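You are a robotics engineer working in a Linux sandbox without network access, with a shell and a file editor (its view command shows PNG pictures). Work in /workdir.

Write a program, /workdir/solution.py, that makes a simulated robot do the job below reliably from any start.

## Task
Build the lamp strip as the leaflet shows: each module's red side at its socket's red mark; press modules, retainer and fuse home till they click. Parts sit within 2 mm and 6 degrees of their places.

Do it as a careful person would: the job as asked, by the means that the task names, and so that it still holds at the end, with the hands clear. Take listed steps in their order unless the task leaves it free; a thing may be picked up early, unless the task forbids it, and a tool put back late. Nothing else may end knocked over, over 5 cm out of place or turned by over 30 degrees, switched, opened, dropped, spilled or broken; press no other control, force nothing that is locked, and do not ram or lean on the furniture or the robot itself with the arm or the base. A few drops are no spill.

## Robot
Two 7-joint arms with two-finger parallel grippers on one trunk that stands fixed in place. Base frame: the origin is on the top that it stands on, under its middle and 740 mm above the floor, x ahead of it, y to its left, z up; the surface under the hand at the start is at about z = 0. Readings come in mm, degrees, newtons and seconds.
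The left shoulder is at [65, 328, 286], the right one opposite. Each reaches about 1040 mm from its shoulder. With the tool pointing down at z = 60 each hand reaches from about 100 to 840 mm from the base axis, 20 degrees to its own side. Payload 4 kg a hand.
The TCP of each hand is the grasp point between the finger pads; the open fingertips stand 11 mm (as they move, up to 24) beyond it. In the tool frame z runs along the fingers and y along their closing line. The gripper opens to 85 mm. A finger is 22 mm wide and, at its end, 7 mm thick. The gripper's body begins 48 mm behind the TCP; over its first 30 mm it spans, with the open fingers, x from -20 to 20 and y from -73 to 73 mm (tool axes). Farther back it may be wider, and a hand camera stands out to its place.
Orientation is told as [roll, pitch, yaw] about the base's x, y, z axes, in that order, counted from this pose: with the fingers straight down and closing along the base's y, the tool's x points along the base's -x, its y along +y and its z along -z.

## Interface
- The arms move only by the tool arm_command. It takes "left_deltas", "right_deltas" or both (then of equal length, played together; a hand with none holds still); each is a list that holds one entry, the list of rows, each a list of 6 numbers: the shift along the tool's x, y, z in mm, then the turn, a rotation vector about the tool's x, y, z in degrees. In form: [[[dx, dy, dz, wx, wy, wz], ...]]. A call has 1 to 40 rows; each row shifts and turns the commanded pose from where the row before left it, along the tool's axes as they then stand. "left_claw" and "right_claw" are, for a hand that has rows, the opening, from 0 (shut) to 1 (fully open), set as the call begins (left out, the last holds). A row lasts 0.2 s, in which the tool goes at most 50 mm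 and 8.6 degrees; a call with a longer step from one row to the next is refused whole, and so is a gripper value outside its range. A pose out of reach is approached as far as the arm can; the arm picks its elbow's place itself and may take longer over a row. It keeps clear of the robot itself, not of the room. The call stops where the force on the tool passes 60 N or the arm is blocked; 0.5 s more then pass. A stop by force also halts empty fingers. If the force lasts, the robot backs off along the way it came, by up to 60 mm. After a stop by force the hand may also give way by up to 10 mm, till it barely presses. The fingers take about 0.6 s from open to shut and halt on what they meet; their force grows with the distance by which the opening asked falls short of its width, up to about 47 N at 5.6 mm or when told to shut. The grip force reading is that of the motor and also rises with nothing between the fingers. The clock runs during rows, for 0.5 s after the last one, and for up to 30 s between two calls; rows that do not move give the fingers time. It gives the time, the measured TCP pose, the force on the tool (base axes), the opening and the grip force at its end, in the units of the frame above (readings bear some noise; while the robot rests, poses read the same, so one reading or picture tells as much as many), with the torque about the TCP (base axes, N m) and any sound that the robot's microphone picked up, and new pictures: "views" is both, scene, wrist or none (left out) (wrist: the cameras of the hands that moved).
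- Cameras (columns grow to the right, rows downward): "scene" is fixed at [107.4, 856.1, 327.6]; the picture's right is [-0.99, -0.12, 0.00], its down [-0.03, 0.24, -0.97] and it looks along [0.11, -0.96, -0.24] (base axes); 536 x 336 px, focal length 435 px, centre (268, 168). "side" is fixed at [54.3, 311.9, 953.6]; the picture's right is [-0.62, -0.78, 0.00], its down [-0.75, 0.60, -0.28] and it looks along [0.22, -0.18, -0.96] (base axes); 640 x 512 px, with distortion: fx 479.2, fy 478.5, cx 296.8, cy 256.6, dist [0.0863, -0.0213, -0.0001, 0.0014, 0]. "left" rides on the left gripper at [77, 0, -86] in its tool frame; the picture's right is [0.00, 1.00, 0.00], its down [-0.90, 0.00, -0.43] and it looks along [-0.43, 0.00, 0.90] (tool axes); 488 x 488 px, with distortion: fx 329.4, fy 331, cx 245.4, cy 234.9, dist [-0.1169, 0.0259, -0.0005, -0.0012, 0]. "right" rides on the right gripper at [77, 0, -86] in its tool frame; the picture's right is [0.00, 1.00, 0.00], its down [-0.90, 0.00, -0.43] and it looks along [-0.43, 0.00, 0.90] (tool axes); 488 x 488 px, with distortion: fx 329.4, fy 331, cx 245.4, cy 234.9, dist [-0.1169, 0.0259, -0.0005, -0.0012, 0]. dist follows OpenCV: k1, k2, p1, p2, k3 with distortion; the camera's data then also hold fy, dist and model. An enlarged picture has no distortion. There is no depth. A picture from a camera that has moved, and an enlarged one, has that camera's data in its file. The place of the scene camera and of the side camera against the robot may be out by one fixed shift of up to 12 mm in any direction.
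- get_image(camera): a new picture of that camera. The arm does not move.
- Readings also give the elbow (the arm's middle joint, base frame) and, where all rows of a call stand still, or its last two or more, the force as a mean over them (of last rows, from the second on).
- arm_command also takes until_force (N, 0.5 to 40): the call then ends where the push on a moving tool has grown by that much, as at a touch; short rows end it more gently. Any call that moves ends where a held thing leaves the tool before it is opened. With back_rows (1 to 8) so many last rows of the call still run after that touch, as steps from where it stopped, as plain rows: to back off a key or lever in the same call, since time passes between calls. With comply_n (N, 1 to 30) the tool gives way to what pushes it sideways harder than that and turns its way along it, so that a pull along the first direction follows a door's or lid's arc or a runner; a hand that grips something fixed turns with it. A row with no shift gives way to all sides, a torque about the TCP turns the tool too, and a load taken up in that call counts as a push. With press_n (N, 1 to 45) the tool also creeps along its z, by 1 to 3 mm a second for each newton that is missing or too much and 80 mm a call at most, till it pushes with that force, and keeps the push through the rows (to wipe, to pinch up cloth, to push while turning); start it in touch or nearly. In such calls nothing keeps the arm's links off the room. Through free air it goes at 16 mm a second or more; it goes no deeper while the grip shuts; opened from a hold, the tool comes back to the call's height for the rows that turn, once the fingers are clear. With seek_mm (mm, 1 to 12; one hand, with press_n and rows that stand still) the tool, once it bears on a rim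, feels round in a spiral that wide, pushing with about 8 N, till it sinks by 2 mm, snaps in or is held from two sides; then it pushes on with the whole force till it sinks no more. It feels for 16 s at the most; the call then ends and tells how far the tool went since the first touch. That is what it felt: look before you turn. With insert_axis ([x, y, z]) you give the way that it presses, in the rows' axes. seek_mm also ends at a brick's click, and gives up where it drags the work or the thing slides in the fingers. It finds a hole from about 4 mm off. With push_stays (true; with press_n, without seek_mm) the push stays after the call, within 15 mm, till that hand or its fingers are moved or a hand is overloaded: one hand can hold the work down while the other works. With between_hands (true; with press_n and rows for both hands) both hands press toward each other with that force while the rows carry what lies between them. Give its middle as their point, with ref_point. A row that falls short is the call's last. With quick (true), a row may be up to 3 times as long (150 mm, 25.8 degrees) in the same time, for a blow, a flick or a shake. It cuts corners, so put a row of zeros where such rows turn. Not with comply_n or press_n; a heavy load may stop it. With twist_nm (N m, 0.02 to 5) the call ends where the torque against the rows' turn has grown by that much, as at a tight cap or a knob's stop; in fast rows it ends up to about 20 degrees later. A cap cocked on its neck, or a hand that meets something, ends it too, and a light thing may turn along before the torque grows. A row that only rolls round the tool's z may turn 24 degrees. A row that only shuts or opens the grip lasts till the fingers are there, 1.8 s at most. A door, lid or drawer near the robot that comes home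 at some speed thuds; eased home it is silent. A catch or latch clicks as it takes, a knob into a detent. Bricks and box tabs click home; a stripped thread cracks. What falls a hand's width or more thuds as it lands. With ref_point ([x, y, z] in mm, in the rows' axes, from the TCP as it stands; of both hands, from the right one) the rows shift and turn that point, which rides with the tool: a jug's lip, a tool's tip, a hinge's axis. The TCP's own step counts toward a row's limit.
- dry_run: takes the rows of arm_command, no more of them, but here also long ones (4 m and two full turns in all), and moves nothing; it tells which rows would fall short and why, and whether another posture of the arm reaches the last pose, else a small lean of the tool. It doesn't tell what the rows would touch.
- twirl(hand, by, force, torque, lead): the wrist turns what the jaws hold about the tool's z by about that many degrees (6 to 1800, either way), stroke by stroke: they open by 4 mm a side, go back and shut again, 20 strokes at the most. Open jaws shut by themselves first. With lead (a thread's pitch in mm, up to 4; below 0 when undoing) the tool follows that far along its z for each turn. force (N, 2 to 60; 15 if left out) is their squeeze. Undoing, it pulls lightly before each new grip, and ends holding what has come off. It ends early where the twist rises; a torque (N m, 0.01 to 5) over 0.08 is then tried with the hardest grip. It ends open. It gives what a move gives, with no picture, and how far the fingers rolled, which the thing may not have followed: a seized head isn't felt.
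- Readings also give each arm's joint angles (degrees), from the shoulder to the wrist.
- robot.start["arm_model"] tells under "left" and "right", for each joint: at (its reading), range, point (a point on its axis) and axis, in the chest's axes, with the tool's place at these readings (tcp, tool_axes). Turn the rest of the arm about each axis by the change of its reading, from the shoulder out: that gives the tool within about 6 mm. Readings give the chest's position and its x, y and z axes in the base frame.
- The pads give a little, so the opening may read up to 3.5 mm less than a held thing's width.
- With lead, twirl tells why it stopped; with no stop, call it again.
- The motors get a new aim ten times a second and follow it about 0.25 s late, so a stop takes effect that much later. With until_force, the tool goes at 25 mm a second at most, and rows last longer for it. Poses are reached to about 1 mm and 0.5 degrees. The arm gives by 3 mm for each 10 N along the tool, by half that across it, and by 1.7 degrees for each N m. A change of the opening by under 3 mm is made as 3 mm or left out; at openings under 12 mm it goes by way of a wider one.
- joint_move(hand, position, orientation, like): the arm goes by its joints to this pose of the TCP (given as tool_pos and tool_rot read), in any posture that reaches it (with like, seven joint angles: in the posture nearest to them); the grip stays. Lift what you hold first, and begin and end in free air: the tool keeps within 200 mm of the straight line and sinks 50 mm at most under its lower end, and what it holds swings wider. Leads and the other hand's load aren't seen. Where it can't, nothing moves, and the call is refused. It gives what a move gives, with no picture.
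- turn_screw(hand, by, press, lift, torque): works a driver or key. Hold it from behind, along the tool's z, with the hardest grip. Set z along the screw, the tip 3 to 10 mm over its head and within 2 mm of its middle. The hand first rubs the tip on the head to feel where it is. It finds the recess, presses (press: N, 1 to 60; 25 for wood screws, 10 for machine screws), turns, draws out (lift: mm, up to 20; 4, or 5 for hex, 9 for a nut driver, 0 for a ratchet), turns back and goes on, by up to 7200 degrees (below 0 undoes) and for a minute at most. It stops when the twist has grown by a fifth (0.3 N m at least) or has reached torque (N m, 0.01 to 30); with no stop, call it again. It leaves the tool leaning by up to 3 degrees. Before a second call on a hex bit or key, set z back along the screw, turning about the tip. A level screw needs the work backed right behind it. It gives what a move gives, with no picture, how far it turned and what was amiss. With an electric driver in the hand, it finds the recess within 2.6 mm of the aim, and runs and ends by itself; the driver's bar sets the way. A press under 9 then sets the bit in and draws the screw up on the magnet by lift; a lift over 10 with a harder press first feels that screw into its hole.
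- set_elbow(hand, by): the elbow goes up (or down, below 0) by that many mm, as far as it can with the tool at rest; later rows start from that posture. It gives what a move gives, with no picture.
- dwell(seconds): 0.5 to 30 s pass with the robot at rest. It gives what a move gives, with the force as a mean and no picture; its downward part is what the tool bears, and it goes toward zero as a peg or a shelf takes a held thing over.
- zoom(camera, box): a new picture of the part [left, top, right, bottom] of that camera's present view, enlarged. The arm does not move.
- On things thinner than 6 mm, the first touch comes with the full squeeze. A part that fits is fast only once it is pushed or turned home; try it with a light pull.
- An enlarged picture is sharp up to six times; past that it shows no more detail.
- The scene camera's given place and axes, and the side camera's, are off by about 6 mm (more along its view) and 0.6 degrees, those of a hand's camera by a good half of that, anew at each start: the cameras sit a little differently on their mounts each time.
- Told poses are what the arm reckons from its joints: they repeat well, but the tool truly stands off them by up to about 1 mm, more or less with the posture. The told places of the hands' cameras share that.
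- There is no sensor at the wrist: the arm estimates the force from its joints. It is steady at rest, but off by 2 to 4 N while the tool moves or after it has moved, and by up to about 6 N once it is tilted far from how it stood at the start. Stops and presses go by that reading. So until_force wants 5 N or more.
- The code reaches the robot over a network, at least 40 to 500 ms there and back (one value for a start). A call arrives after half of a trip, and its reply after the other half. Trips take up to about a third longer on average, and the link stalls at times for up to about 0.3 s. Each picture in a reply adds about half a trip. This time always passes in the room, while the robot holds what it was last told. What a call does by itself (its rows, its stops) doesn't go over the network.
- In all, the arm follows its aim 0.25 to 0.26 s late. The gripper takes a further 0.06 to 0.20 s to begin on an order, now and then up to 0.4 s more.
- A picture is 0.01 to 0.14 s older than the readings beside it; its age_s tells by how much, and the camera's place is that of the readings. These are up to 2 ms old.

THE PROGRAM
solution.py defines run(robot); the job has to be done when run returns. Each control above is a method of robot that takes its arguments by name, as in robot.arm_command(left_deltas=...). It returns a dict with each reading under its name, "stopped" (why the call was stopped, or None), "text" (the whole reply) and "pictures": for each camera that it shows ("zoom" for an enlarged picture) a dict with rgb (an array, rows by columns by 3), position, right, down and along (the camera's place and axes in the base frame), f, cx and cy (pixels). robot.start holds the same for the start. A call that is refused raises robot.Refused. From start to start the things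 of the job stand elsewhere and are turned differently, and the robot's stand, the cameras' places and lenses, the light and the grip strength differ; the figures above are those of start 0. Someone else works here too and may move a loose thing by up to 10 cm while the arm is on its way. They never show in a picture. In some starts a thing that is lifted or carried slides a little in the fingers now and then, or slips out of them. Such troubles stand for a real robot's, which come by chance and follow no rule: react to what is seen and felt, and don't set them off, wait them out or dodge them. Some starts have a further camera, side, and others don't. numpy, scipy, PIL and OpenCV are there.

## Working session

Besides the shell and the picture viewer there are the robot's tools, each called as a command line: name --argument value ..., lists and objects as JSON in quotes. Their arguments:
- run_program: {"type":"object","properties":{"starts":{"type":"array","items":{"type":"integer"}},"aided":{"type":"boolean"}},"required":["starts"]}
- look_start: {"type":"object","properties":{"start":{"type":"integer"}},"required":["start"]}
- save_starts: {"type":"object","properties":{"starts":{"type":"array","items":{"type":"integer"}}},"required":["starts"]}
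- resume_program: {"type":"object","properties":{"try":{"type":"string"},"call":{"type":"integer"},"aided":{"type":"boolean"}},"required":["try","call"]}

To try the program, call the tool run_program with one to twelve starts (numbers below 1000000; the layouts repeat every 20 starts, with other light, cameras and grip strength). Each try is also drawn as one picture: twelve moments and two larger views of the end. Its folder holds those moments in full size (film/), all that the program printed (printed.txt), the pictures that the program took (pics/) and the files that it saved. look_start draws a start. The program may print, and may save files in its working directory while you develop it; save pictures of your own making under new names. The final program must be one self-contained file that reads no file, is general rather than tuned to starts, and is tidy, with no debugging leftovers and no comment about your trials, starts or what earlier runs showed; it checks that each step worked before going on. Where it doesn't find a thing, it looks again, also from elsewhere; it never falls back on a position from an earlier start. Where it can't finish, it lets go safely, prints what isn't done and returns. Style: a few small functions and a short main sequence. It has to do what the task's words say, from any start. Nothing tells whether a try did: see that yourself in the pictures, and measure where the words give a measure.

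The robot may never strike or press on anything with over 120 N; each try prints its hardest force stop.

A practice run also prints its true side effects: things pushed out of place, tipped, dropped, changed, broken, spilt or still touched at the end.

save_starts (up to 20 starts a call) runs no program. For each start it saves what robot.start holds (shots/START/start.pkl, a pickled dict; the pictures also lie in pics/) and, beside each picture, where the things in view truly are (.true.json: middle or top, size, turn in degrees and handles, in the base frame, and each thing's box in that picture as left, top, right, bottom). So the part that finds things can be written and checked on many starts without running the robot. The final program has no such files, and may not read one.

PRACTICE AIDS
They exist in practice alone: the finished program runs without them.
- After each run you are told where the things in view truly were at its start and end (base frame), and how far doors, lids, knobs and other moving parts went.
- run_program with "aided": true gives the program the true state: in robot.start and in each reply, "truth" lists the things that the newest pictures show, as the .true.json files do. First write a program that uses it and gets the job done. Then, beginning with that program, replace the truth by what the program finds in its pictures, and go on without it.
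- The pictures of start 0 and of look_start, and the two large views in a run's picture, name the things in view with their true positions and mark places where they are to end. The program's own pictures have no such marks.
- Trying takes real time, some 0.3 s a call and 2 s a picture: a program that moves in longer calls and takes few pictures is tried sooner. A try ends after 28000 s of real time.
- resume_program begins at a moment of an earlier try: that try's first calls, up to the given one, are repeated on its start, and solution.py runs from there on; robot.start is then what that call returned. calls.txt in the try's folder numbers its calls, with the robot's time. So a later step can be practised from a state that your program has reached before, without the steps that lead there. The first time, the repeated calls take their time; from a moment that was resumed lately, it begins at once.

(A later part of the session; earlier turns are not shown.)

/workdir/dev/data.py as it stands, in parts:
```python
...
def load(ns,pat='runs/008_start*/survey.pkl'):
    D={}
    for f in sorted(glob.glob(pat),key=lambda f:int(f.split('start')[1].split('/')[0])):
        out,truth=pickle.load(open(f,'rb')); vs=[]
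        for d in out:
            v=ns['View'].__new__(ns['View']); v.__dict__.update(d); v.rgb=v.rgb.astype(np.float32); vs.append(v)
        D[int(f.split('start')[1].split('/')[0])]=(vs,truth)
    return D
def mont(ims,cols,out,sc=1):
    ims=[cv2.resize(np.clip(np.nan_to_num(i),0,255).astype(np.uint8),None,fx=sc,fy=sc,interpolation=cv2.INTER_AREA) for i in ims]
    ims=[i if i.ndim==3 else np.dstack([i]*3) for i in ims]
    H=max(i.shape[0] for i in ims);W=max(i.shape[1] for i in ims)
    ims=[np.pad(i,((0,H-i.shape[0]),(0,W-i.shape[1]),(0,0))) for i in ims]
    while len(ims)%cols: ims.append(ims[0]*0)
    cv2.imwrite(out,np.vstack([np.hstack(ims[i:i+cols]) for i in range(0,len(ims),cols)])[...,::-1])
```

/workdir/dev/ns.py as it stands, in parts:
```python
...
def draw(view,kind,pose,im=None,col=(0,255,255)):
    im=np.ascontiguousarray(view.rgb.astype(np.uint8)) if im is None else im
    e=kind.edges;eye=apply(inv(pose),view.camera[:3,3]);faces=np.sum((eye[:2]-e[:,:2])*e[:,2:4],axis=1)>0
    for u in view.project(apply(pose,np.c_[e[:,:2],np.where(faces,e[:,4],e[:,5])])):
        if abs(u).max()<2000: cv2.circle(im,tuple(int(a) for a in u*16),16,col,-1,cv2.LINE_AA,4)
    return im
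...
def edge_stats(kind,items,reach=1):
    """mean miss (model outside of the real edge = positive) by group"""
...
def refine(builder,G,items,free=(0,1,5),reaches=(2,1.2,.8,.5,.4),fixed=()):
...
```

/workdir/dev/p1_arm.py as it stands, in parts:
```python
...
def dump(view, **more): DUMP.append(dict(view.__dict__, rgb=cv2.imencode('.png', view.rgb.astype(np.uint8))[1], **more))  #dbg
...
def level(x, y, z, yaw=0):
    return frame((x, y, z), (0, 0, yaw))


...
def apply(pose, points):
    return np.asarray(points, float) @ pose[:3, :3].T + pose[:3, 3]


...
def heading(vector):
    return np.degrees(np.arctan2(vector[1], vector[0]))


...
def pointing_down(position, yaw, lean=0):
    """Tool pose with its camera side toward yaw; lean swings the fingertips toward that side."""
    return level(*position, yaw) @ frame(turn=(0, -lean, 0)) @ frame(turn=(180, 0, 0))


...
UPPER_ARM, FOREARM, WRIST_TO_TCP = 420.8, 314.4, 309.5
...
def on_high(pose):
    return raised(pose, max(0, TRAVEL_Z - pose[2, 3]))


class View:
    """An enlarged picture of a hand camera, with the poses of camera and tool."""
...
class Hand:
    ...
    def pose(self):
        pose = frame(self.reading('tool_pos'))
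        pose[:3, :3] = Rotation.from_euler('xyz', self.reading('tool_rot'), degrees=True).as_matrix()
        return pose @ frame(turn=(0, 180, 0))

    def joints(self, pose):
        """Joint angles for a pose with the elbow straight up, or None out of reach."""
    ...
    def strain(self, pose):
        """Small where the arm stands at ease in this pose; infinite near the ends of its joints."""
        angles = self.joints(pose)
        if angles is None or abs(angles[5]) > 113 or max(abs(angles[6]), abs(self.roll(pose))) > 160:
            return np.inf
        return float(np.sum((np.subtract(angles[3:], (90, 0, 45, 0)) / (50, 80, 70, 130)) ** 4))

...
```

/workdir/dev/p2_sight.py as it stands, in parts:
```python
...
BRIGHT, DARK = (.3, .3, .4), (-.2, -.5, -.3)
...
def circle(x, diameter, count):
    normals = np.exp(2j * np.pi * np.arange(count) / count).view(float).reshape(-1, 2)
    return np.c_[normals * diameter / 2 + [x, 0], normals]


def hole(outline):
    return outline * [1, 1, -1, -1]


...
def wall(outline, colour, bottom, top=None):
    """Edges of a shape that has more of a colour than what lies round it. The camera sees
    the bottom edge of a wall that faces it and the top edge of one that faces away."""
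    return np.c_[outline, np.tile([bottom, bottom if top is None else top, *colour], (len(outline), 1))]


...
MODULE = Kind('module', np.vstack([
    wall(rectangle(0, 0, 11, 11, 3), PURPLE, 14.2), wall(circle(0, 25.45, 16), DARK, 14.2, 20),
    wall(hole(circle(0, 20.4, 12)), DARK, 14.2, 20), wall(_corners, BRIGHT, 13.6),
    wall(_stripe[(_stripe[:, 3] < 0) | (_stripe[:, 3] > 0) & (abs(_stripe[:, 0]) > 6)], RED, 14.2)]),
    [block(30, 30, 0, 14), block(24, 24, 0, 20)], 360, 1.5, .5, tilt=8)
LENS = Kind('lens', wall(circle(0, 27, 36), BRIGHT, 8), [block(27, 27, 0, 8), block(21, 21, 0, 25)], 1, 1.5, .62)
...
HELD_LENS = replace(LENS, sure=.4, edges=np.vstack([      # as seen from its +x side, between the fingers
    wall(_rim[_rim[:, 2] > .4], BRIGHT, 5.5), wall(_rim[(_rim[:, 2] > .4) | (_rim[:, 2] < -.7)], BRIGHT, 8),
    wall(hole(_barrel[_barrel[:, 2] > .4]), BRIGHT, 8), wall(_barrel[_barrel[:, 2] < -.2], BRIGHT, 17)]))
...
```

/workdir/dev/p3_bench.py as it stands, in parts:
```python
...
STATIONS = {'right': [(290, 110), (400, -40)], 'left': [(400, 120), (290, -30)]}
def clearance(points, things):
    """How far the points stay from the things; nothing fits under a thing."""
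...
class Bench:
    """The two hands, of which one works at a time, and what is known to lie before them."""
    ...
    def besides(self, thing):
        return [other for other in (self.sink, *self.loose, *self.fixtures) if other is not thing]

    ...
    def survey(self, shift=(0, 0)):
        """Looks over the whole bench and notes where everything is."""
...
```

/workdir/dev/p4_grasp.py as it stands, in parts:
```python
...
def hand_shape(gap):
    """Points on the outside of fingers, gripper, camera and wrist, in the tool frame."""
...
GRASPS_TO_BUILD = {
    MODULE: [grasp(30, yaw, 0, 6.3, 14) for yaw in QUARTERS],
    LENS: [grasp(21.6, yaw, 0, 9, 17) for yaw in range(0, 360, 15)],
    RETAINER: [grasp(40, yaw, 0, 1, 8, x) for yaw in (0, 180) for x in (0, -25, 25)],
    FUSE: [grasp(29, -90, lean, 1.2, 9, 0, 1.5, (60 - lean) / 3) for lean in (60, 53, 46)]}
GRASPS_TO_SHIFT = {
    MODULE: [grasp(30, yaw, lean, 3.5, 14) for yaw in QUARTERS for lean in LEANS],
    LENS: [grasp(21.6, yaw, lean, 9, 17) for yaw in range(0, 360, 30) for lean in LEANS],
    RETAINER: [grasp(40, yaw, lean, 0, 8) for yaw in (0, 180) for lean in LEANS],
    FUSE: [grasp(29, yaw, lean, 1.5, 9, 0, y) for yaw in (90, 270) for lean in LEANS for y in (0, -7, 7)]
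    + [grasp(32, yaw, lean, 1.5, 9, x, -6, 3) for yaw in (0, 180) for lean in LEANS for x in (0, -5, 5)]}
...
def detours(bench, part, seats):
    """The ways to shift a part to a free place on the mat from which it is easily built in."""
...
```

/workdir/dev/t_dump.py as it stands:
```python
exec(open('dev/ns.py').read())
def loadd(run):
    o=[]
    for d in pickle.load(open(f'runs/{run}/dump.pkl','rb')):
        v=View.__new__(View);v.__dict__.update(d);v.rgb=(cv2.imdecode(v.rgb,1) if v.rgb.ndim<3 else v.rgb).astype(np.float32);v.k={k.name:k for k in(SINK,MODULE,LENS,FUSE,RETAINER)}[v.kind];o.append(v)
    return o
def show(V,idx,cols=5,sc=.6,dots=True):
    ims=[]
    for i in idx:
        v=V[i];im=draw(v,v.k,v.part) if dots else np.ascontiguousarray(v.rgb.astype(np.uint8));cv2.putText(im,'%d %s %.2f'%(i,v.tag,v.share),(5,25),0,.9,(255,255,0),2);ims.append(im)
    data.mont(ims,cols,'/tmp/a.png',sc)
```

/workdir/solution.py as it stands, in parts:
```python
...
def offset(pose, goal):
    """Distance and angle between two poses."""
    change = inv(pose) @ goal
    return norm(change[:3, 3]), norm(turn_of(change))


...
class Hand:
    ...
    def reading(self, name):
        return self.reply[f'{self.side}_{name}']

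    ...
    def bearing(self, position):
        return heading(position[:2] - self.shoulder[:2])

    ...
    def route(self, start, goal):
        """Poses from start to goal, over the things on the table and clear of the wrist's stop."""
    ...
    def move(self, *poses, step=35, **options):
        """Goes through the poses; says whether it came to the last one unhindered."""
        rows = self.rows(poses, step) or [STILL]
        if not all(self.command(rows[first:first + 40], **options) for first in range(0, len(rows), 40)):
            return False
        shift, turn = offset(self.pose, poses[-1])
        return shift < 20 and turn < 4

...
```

View /tmp/a.png

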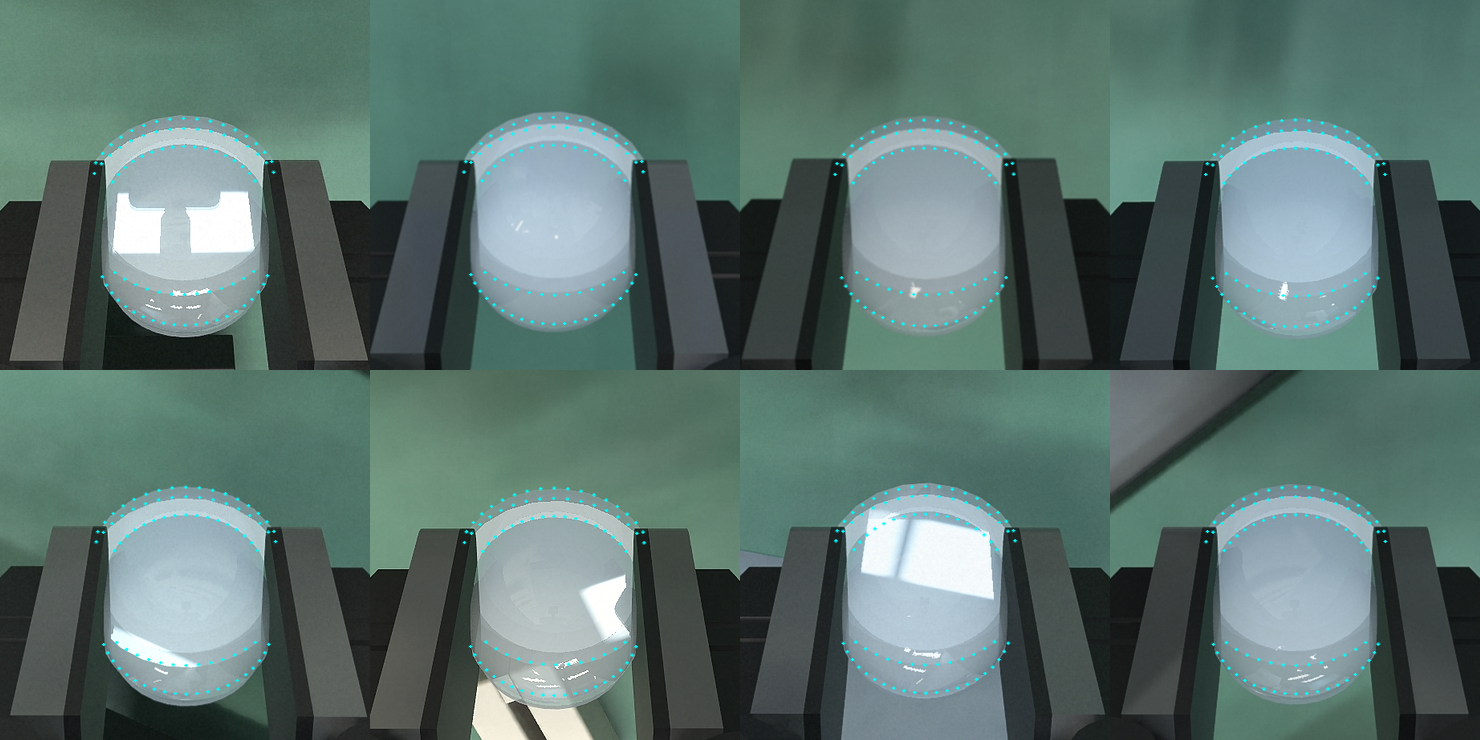

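```bash
cd /workdir; for s in 21 25 27 29 31; do echo == $s; awk '/^way fuse True/{p=1} p' runs/014_start$s/log.txt | grep -E "^(way|  touch|  press|  top|  after)|heard" | sed 's/  */ /g' | cut -c1-170; done; cat > /tmp/t.py <<'E'
exec(open('dev/t_dump.py').read())
W=[]
for s in (20,27,31):
    V=[v for v in loadd(f'014_start{s}') if v.kind=='fuse' and v.tag=='hand'];W+=V[-1:]
show(W,range(3),3,.9,False)
E
python3 /tmp/t.py
```

```text
== 21
way fuse True right cost 9.57 [43 43] [425. 319. 6.] [294. 27. 61.] lean 60 [ 39. 76. 0. 54. -71. 65. 124.] [66. 53. 0. 76. 12. 79. 19.]
 touch [-0.63 -7.16 5.76] [ 0.31 -0.11 -0.03] [0.1, -2.5, 3.0]
 press [-4.9, -13.2, 44.9] 28.8 [-1.67 -8.46 4.9 ]
 >> 513.7 None ['heard: snap']
 top press [1.0, -4.3, 16.1] [1.84 0.97 0.45]
 after 0.52 [ 0.75 -1.9 0.67] [ 8.5 -0.3 -0.5]
== 25
way fuse True left cost 10.29 [43 43] [ 375. -231. 6.] [334. 152. 61.] lean 60 [ 35. 67. 0. 80. -77. 63. 143.] [ 55. 39. 0. 110. 25. 56. 26.]
 touch [0.89 4.49 6.25] [0.22 0.08 0.1 ] [0.2, 0.4, -1.4]
 press [-4.4, 7.9, 46.9] 28.7 [1.14 5.9 3.79]
 top press [-5.4, 1.8, 22.5] [ 0.17 -1.17 1.77]
 >> 548.4 None ['heard: snap']
 after 0.53 [ 0.47 -1.07 0.7 ] [ 6. -0.3 -0.4]
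== 27
way fuse True right cost 9.15 [43 43] [378. 271. 6.] [243. -26. 61.] lean 60 [ 38. 69. 0. 74. -77. 62. 138.] [69. 46. 0. 92. 11. 70. 15.]
 touch [0.17 0.42 9.2 ] [ 0.07 -0.16 0.21] [-1.7, -0.9, 2.1]
 press [-5.5, -8.9, 44.2] 28.8 [ 0.35 -1.01 8.08]
 top press [1.8, -2.3, 13.1] [1.81 0.68 2.58]
 >> 540.1 None ['heard: snap']
 top press [-4.4, -4.6, 31.2] [0.71 0.58 0.18]
 after 0.53 [0.39 0.95 0.75] [-2.8 -0.3 -0.2]
== 29
way fuse True right cost 9.99 [43 43] [426. 170. 6.] [ 295. -127. 61.] lean 60 [ 27. 68. 0. 78. -70. 67. 143.] [ 59. 41. 0. 107. 18. 60. 19.]
 touch [ 0.04 -0.09 10.36] [-0.09 -0.12 0.14] [-1.2, -0.9, 3.5]
 press [-3.2, -7.2, 45.9] 28.8 [-0.12 -1.04 7.25]
 top press [-6.1, -0.5, 28.8] [0.5 2.06 5.55]
 >> 529.4 None ['heard: snap']
 top press [-4.0, -3.9, 26.7] [0.9 0.86 1.35]
 after 0.53 [0.21 0.8 0.87] [-3.6 -0.3 0.5]
== 31
way fuse True right cost 9.72 [43 43] [427. 223. 6.] [292. -71. 60.] lean 60 [ 31. 70. 0. 71. -72. 66. 137.] [62. 44. 0. 97. 15. 66. 18.]
 touch [-0.74 -2.51 8.08] [0.16 0.37 0.19] [-1.2, -0.2, 0.9]
 press [-5.9, -7.9, 44.7] 28.8 [-0.43 -3.87 6.31]
 top press [3.7, -2.8, 21.9] [3.78 2.35 5.4 ]
 >> 624.2 None ['heard: snap']
 top press [-2.7, -6.4, 28.6] [1.78 1.25 1. ]
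 after 0.5 [ 0.46 -1.91 0.88] [ 8.2 -0.6 1.2]
```

View /tmp/a.png

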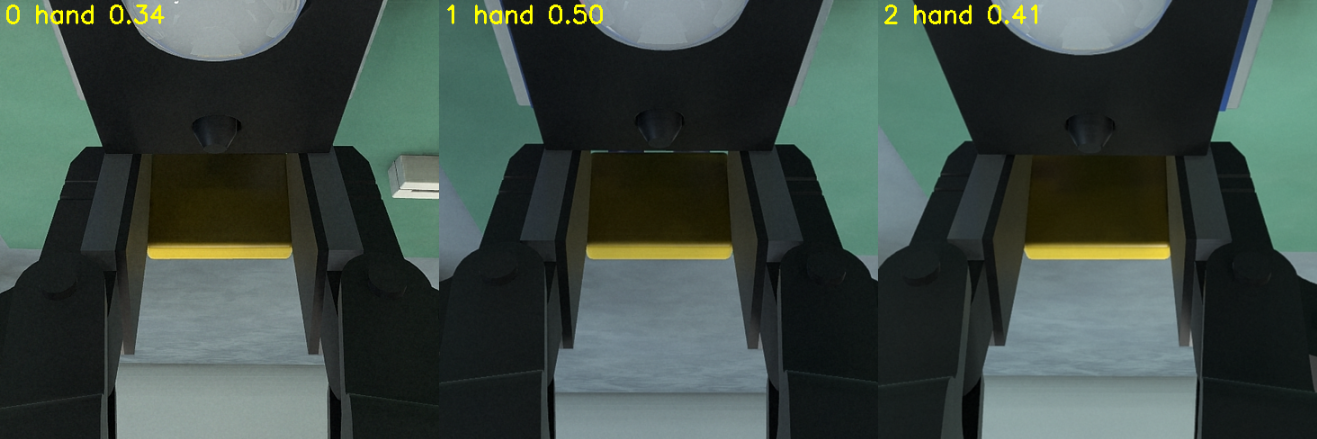

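```bash
cd /workdir; grep -E "^(way|found mod|TROUBLE|found heat)" runs/014_start28/log.txt | sed 's/  */ /g'| cut -c1-170 | tail -22; awk '{print $4}' runs/014_start28/calls.txt | uniq -c | awk '$2=="dry_run"' | tr '\n' ' '; cat > /tmp/t.py <<'E'
exec(open('dev/t_dump.py').read())
class R: pass
r=R();r.start=pickle.load(open(f'shots/8/start.pkl','rb'))
V=[v for v in loadd('014_start28') if v.tag=='survey']
b=Bench(r);b.overview=lambda *a:V[8:12];b.wanted[MODULE]=1;b.survey()
p=[t for t in b.loose if t.kind is MODULE][0];print(p.pose)
seats=[b.sink.pose@level(40,0,0)]
for nm,G in(('build',GRASPS_TO_BUILD),('shift',GRASPS_TO_SHIFT)):
  for h in b.hands:
    for g in G[MODULE]:
        t=p.pose@g.pose;pts=apply(t,hand_shape(35));j=h.joints(t)
        if nm=='build' or h.strain(t)<1e9: print(nm,h.side,round(heading(g.pose[:3,1])),round(np.degrees(np.arccos(-g.pose[2,2]))),'%.1f %.1f'%(h.strain(t),h.strain(on_high(t))),'%.1f %.1f'%(clearance(pts,b.besides(p)),clearance(pts,b.ground)),j and np.round(j))
for w in sorted(detours(b,p,seats),key=lambda w:w.cost)[:20:4]:print(w.cost,w.hand.side,w.goal[:3,3])
for st in STATIONS['right']:
    for sh in((0, 0), (40, 50), (-40, -50), (40, -50), (-40, 50)):
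        P=pointing_down((*np.add(st, sh), 330), 90, 25.5);h=b.hands[0];print(st,sh,norm(P[:3,3]-WRIST_TO_TCP*P[:3,2]-h.shoulder).round(),h.joints(P) and np.round(h.joints(P)))
E
python3 /tmp/t.py
```

```text
found module 0.73 [200. 338.6 3.9] -83
way module True left cost 3.12 [44 44] [410. 298. 4.] [295. 221. 39.] lean 0 [ 6. 34. 0. 126. 4. 20. 28.] [ 25. 22. 0. 139. 0. 19. 65.]
way module True left cost 2.55 [44 44] [362. 424. 6.] [295. 161. 38.] lean 0 [-15. 32. 0. 130. 7. 20. 42.] [ 36. 24. 0. 134. -0. 22. -35.]
way module False left cost 9.07 [44 44] [200. 339. 4.] [427. 453. 6.] lean 36 [ -8. 34. 0. 143. -5. 25. 6.] [-40. 50. 0. 100. -31. 60. -26.]
TROUBLE no hand can take the module at 123.9
found heat sink 0.88 [294.6 140.8 38.2] -90
found module 0.73 [200.1 338.8 3.2] -82
way module False left cost 9.14 [44 44] [200. 339. 3.] [424. 453. 6.] lean 36 [ -8. 34. 0. 143. -5. 24. 5.] [-41. 50. 0. 100. -31. 59. -26.]
TROUBLE no hand can take the module at 270.0
found heat sink 0.84 [294.5 141.6 37.6] -90
found module 0.8 [199.5 338.9 1.8] -172
way module False left cost 9.52 [44 44] [199. 339. 2.] [ 380. -128. 6.] lean 36 [ -9. 35. 0. 143. -5. 25. 7.] [ 35. 52. 0. 94. -55. 46. -51.]
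TROUBLE no hand can take the module at 335.8
found heat sink 0.85 [295.2 141.5 35.7] -90
found module 0.69 [199.8 339.5 2.6] -171
way module False left cost 9.64 [44 44] [200. 340. 3.] [ 378. -134. 6.] lean 36 [ -8. 34. 0. 143. -4. 24. 4.] [ 36. 52. 0. 93. -55. 45. -52.]
TROUBLE no hand can take the module at 447.0
TROUBLE the right hand did not arrive (None) at 474.7
found heat sink 0.88 [294.3 141.1 37.4] -90
found module 0.73 [200. 338.5 4. ] -82
way module False left cost 9.16 [44 44] [200. 338. 4.] [471. 414. 6.] lean 36 [ -9. 35. 0. 142. -5. 26. 7.] [-34. 51. 0. 97. -35. 59. -31.]
TROUBLE no hand can take the module at 490.3
      1 dry_run       1 dry_run       1 dry_run      11 dry_run       1 dry_run      11 dry_run       1 dry_run      11 dry_run       5 dry_run       1 dry_run      13 dry_run       1 dry_run      12 dry_run [[  0.14   0.96  -0.26 200.09]
 [ -0.99   0.14  -0.   338.81]
 [  0.04   0.26   0.97   3.23]
 [  0.     0.     0.     1.  ]]
build right -90 0 inf inf -32.3 3.2 [  86.   66.    0.   48.   16.   66. -174.]
build right 0 0 0.7 1.0 -44.8 4.2 [ 86.  66.   0.  48.  16.  66. -84.]
build right 90 0 0.5 0.9 -32.3 3.2 [86. 66.  0. 48. 16. 66.  6.]
build right 180 0 0.8 1.2 -44.8 4.2 [86. 66.  0. 48. 16. 66. 96.]
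build left -90 0 inf inf -32.3 3.2 None
build left 0 0 inf inf -44.8 4.2 None
build left 90 0 inf inf -32.3 3.2 None
build left 180 0 inf inf -44.8 4.2 None
shift right 0 0 0.7 1.0 -44.5 1.9 [ 85.  66.   0.  48.  16.  65. -84.]
shift right 0 12 1.1 1.9 22.7 1.7 [ 80.  68.   0.  41.   3.  72. -73.]
shift right 0 12 0.6 0.7 -39.6 3.8 [ 91.  66.   0.  53.  30.  63. -97.]
shift right 0 24 2.5 inf 39.6 2.4 [ 75.  74.   0.  28.  -8.  84. -66.]
shift right 0 24 0.8 0.8 -34.8 3.1 [  96.   68.    0.   55.   44.   65. -109.]
shift right 0 36 1.2 1.0 -41.9 2.6 [ 100.   72.    0.   55.   55.   70. -120.]
shift right 90 0 0.5 0.9 -32.3 0.5 [85. 66.  0. 48. 16. 65.  6.]
shift right 90 12 0.0 0.1 -19.6 0.8 [84. 57.  0. 70. 18. 41.  4.]
shift right 90 24 0.0 0.0 -0.8 0.6 [82. 52.  0. 86. 23. 18. -1.]
shift right 90 36 0.3 0.1 3.1 0.6 [79. 51.  0. 98. -7. -6. 32.]
shift right 180 0 0.8 1.2 -44.5 1.9 [85. 66.  0. 48. 16. 65. 96.]
shift right 180 12 0.5 0.7 -39.6 3.8 [91. 66.  0. 53. 30. 63. 83.]
shift right 180 12 1.4 2.3 -11.8 1.7 [ 80.  68.   0.  41.   3.  72. 107.]
shift right 180 24 0.4 0.5 -38.2 3.1 [96. 68.  0. 55. 44. 65. 71.]
shift right 180 24 3.0 inf 7.7 2.4 [ 75.  74.   0.  28.  -8.  84. 114.]
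shift right 180 36 0.5 0.5 -41.9 -2.2 [100.  72.   0.  55.  55.  70.  60.]
shift left 0 36 1.3 0.8 32.8 1.8 [ -8.  34.   0. 143.  -5.  24.   5.]
10.057456868003621 right [ 426.34 -173.28    6.  ]
10.109869161211792 right [ 426.16 -128.54    6.  ]
10.268946092717691 right [ 426.16 -128.54    6.  ]
10.911688502082876 right [ 379.8  -128.72    6.  ]
11.080275631000474 left [ 240.9  -173.99    6.  ]
(290, 110) (0, 0) 502.0 [ 53.  11.   0.  95. -19.  54.  45.]
(290, 110) (40, 50) 552.0 [ 53.  20.   0.  84. -18.  57.  44.]
(290, 110) (-40, -50) 455.0 [ 53.   3.   0. 105. -19.  53.  45.]
(290, 110) (40, -50) 493.0 [ 44.  10.   0.  97. -22.  57.  56.]
(290, 110) (-40, 50) 518.0 [ 62.  14.   0.  92. -15.  52.  35.]
(400, -40) (0, 0) 495.0 [ 25.  10.   0.  97. -26.  64.  75.]
(400, -40) (40, 50) 540.0 [ 29.  18.   0.  87. -25.  65.  70.]
(400, -40) (-40, -50) 454.0 [ 20.   3.   0. 105. -26.  65.  80.]
(400, -40) (40, -50) 510.0 [ 16.  13.   0.  93. -26.  69.  83.]
(400, -40) (-40, 50) 487.0 [ 35.   9.   0.  98. -24.  60.  65.]
```

```bash
cd /workdir; grep -A3 "^way module False" runs/014_start28/log.txt | grep located; cat > /tmp/t.py <<'E'
exec(open('dev/t_dump.py').read())
class R: pass
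r=R();r.start=pickle.load(open(f'shots/8/start.pkl','rb'))
A=loadd('014_start28');V=[v for v in A if v.tag=='survey']
b=Bench(r);b.overview=lambda *a:V[8:12];b.wanted[MODULE]=1;b.survey()
Lc=[v for v in A if v.tag=='locate' and v.kind=='module'][2:]
p=[t for t in b.loose if t.kind is MODULE][0];p.pose=Lc[0].part;print(p.pose)
for nm,G in(('shift',GRASPS_TO_SHIFT),):
  for h in b.hands:
    for g in G[MODULE]:
        t=p.pose@g.pose;pts=apply(t,hand_shape(35));j=h.joints(t)
        if h.strain(t)<1e9 and clearance(pts,b.besides(p))>0: print(nm,h.side,round(heading(g.pose[:3,1])),round(np.degrees(np.arccos(-g.pose[2,2]))),'%.1f %.1f'%(h.strain(t),h.strain(on_high(t))),'%.1f %.1f'%(clearance(pts,b.besides(p)),clearance(pts,b.ground)),j and np.round(j))
show([V[0],V[1],V[2],Lc[0]],range(4),4,.7)
E
python3 /tmp/t.py; awk '$4=="dry_run"' runs/014_start28/calls.txt | head -16 | tr '\n' ';'; grep -E " 4(6|7)[0-9]\.[0-9] s" runs/014_start28/calls.txt | tr '\n' ';'
```

```text
located module 0.67 [199.7 338.9   5. ] -83.4 moved 0.45
located module 0.7 [199.6 338.6   5.2] -83.3 moved 0.49
located module 0.71 [199.6 338.6   5.2] -83.4 moved 0.32
located module 0.66 [199.5 338.9   5.2] -83.4 moved 0.67
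located module 0.66 [199.6 338.6   5.2] -83.4 moved 0.43
[[  0.12   0.95  -0.29 199.67]
 [ -0.99   0.12  -0.   338.91]
 [  0.03   0.29   0.96   5.01]
 [  0.     0.     0.     1.  ]]
shift right 0 12 1.0 1.7 11.3 3.7 [ 81.  68.   0.  42.   5.  71. -76.]
shift right 0 24 2.0 inf 42.1 3.2 [ 76.  72.   0.  32.  -6.  81. -68.]
shift right 180 24 2.5 inf 3.9 3.2 [ 76.  72.   0.  32.  -6.  81. 112.]
44 162.3 s dry_run;71 200.7 s dry_run;98 241.1 s dry_run;103 251.2 s dry_run;104 251.5 s dry_run;105 251.7 s dry_run;106 251.9 s dry_run;107 252.1 s dry_run;108 252.4 s dry_run;109 252.6 s dry_run;110 252.8 s dry_run;111 253.1 s dry_run;112 253.3 s dry_run;113 253.5 s dry_run;125 307.2 s dry_run;130 318.9 s dry_run;196 460.1 s dry_run;197 460.3 s dry_run;198 460.6 s dry_run;199 460.8 s dry_run;200 466.0 s arm_command;201 466.2 s zoom;202 469.1 s arm_command;203 469.3 s zoom;204 474.7 s arm_command;
```

View /tmp/a.png

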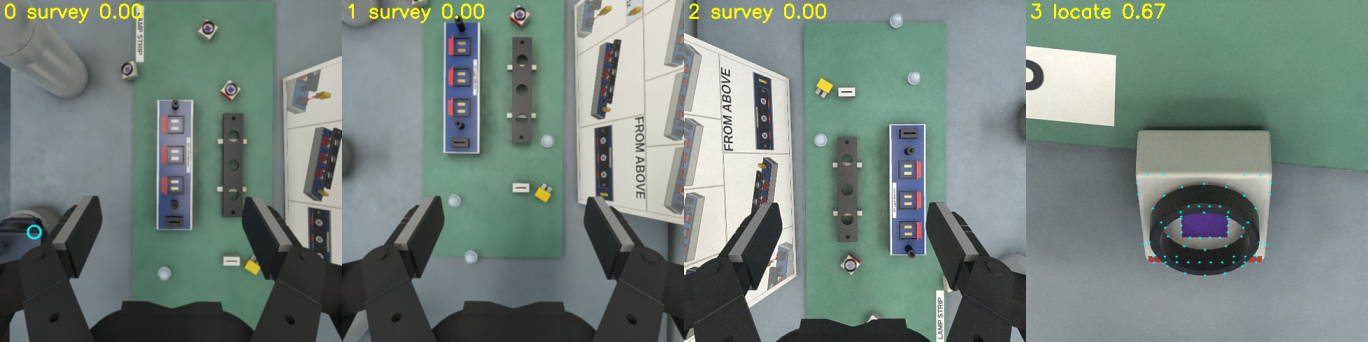

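```bash
cd /workdir; cat dev/p[0-9]_*.py > solution.py; cat >> solution.py <<'E'
def run(robot):
    h=Hand.__new__(Hand);h.robot=robot;h.side='right';h.outward=-1;h.shoulder=np.array([60.,-330,286]);h.heard=''
    h.reply=robot.dwell(seconds=.5)
    print(h.reading('tool_pos'),h.reading('joint angles'))
    place = h.shoulder + [230, 300 * h.outward, 0];goal=pointing_down((*place[:2], 280), h.bearing(place))
    print(np.round(h.joints(goal)),h.move(*h.route(h.pose,goal)),offset(h.pose,goal))
    print([l for l in h.reply['text'].splitlines() if not l.startswith(('left','chest'))])
    print(h.move(goal),offset(h.pose,goal),h.reading('joint angles'))
E
```

```text
(no output)
```

resume_program --try "014_start28" --call 203

```text
start 28: the program ran to its end; ended at 477 s after 3 calls; force stops 0; side effects: none; picture: runs/015_start28/film.png
truly, at the start (base frame, mm): finned heat sink middle [295.0, 140.0, 40.0], turned -90.0 degrees; frosted lens middle [275.0, -89.0, 19.0], turned 109.0 degrees; frosted lens middle [311.0, -207.0, 19.0], turned 63.0 degrees; frosted lens middle [470.0, 38.0, 19.0], turned 42.0 degrees; white lamp module middle [197.0, 338.0, 14.0], turned -83.0 degrees; white lamp module middle [362.0, 422.0, 16.0], turned -124.0 degrees; white lamp module middle [410.0, 296.0, 16.0], turned -38.0 degrees; black lens retainer middle [415.0, 140.0, 22.0], turned -90.0 degrees; yellow blade fuse middle [464.0, -70.0, 11.0], turned 62.0 degrees; lamp strip leaflet middle [628.0, 119.0, 133.0], turned -88.0 degrees; lamp strip kit board middle [355.0, 140.0, 10.0], turned -90.0 degrees
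truly, at the end (base frame, mm): finned heat sink middle [295.0, 140.0, 40.0], turned -90.0 degrees; frosted lens middle [275.0, -89.0, 19.0], turned 109.0 degrees; frosted lens middle [311.0, -207.0, 19.0], turned 63.0 degrees; frosted lens middle [470.0, 38.0, 19.0], turned 42.0 degrees; white lamp module middle [197.0, 338.0, 14.0], turned -83.0 degrees; white lamp module middle [295.0, 160.0, 48.0], turned -90.0 degrees; white lamp module middle [295.0, 220.0, 48.0], turned -90.0 degrees; black lens retainer middle [415.0, 140.0, 22.0], turned -90.0 degrees; yellow blade fuse middle [464.0, -70.0, 11.0], turned 62.0 degrees; beige work t-shirt middle [375.0, 736.0, 41.0], its own corners (two of the hem, then the upper outer ends) [[239.0, 780.0, 2.0], [375.0, 755.0, 1.0], [289.0, 659.0, 3.0], [305.0, 815.0, 1.0]], the middle of its top edge [515.0, 727.0, 9.0], 13% lying open
[440.0, -90.4, 328.6] [-124.6, -20.9, -120.0, 92.3, -44.2, 82.0, 101.7]
[-53.  11.   0.  99.   0.  70.  -0.] False (np.float64(18.334121195192342), np.float64(4.831752131614384))
['clock: 475.7', 'right_tool_pos: [296.6, -613.3, 283.7]', 'right_tool_rot: [0.2, 0.2, 132.3]', 'right_contact_force: [-0.1, 0.4, 0.2]', 'right_wrist_torque: [-0.06, 0.1, -0.24]', 'right_finger_gap: 85.2', 'right_grasp_force: 0.1', 'right_joint angles: [-175.6, -33.8, -89.0, 98.4, -34.0, 83.3, 43.5]', 'right_elbow: [298.0, -300.0, 632.0]', 'right hand out of reach, approached as far as the arm can: row 21 (row 21: joint 1 at its end (1 is at the shoulder); short by 18.0 mm and 5.0 degrees)', "right joints allow a turn about the tool's z of: [220.0, -130.0]"]
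False (np.float64(16.56049516167926), np.float64(4.391183429638427)) [-175.3, -36.4, -85.3, 98.8, -36.5, 84.9, 46.1]
```

```bash
cd /workdir; cat > /tmp/t.py <<'E'
exec(open('dev/t_dump.py').read())
L=[]
for d in pickle.load(open('/tmp/L.pkl','rb')):
    v=View.__new__(View);v.__dict__.update(d);L.append(v)
c=circle(0,2,48)
def ring(D,m): r=c[m];return r*[D/2,D/2,1,1]
def build(z1=5.5,z2=8,z3=8,z4=17,z5=8,D=27,d=21.6,d4=21.6):
    near=c[:,2]>.5
    return np.vstack([wall(ring(D,near),BRIGHT,z1),wall(ring(D,near),BRIGHT,z2),wall(hole(ring(d,near)),BRIGHT,z3),wall(ring(d4,c[:,2]<-.5),BRIGHT,z4)])
g=GRASPS_TO_BUILD[LENS][0].pose
print(g)
items=[(v,v.nom) for v in L[::2]]
G,it=refine(build,dict(z1=5.5,z2=8,z3=8,z4=19,D=27,d=21.6,d4=21.6),items,free=(0,1),fixed=('z2',),reaches=(1.5,1,.6,.4))
d=np.array([(inv(v.nom)@P)[:3,3] for v,P in it]);print(d.mean(0),d.std(0))
K=replace(HELD_LENS,edges=build(**G));edge_stats(K,it,.5)
pickle.dump(K.edges,open('/tmp/K.pkl','wb'))
data.mont([draw(v,K,P)[100:430,60:430] for v,P in it[:4]],4,'/tmp/a.png',1)
E
python3 /tmp/t.py | cut -c1-200 | awk '!/^\(/ || NR%6==0'
```

```text
[[ 1.    0.    0.    0.  ]
 [ 0.   -1.   -0.    0.  ]
 [ 0.    0.   -1.   32.82]
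 [ 0.    0.    0.    1.  ]]
{'z1': 8.0, 'z2': 8, 'z3': 8.17, 'z4': 19.86, 'D': 26.67, 'd': 21.93, 'd4': 19.36} median 0.029
[ 0.26 -0.01 -0.  ] [0.33 0.12 0.  ]
(19.86, 19.86, 0.3, 0.3, 0.4) o 1.0  n=285 seen 0.99 med -0.01 mad 0.15
```

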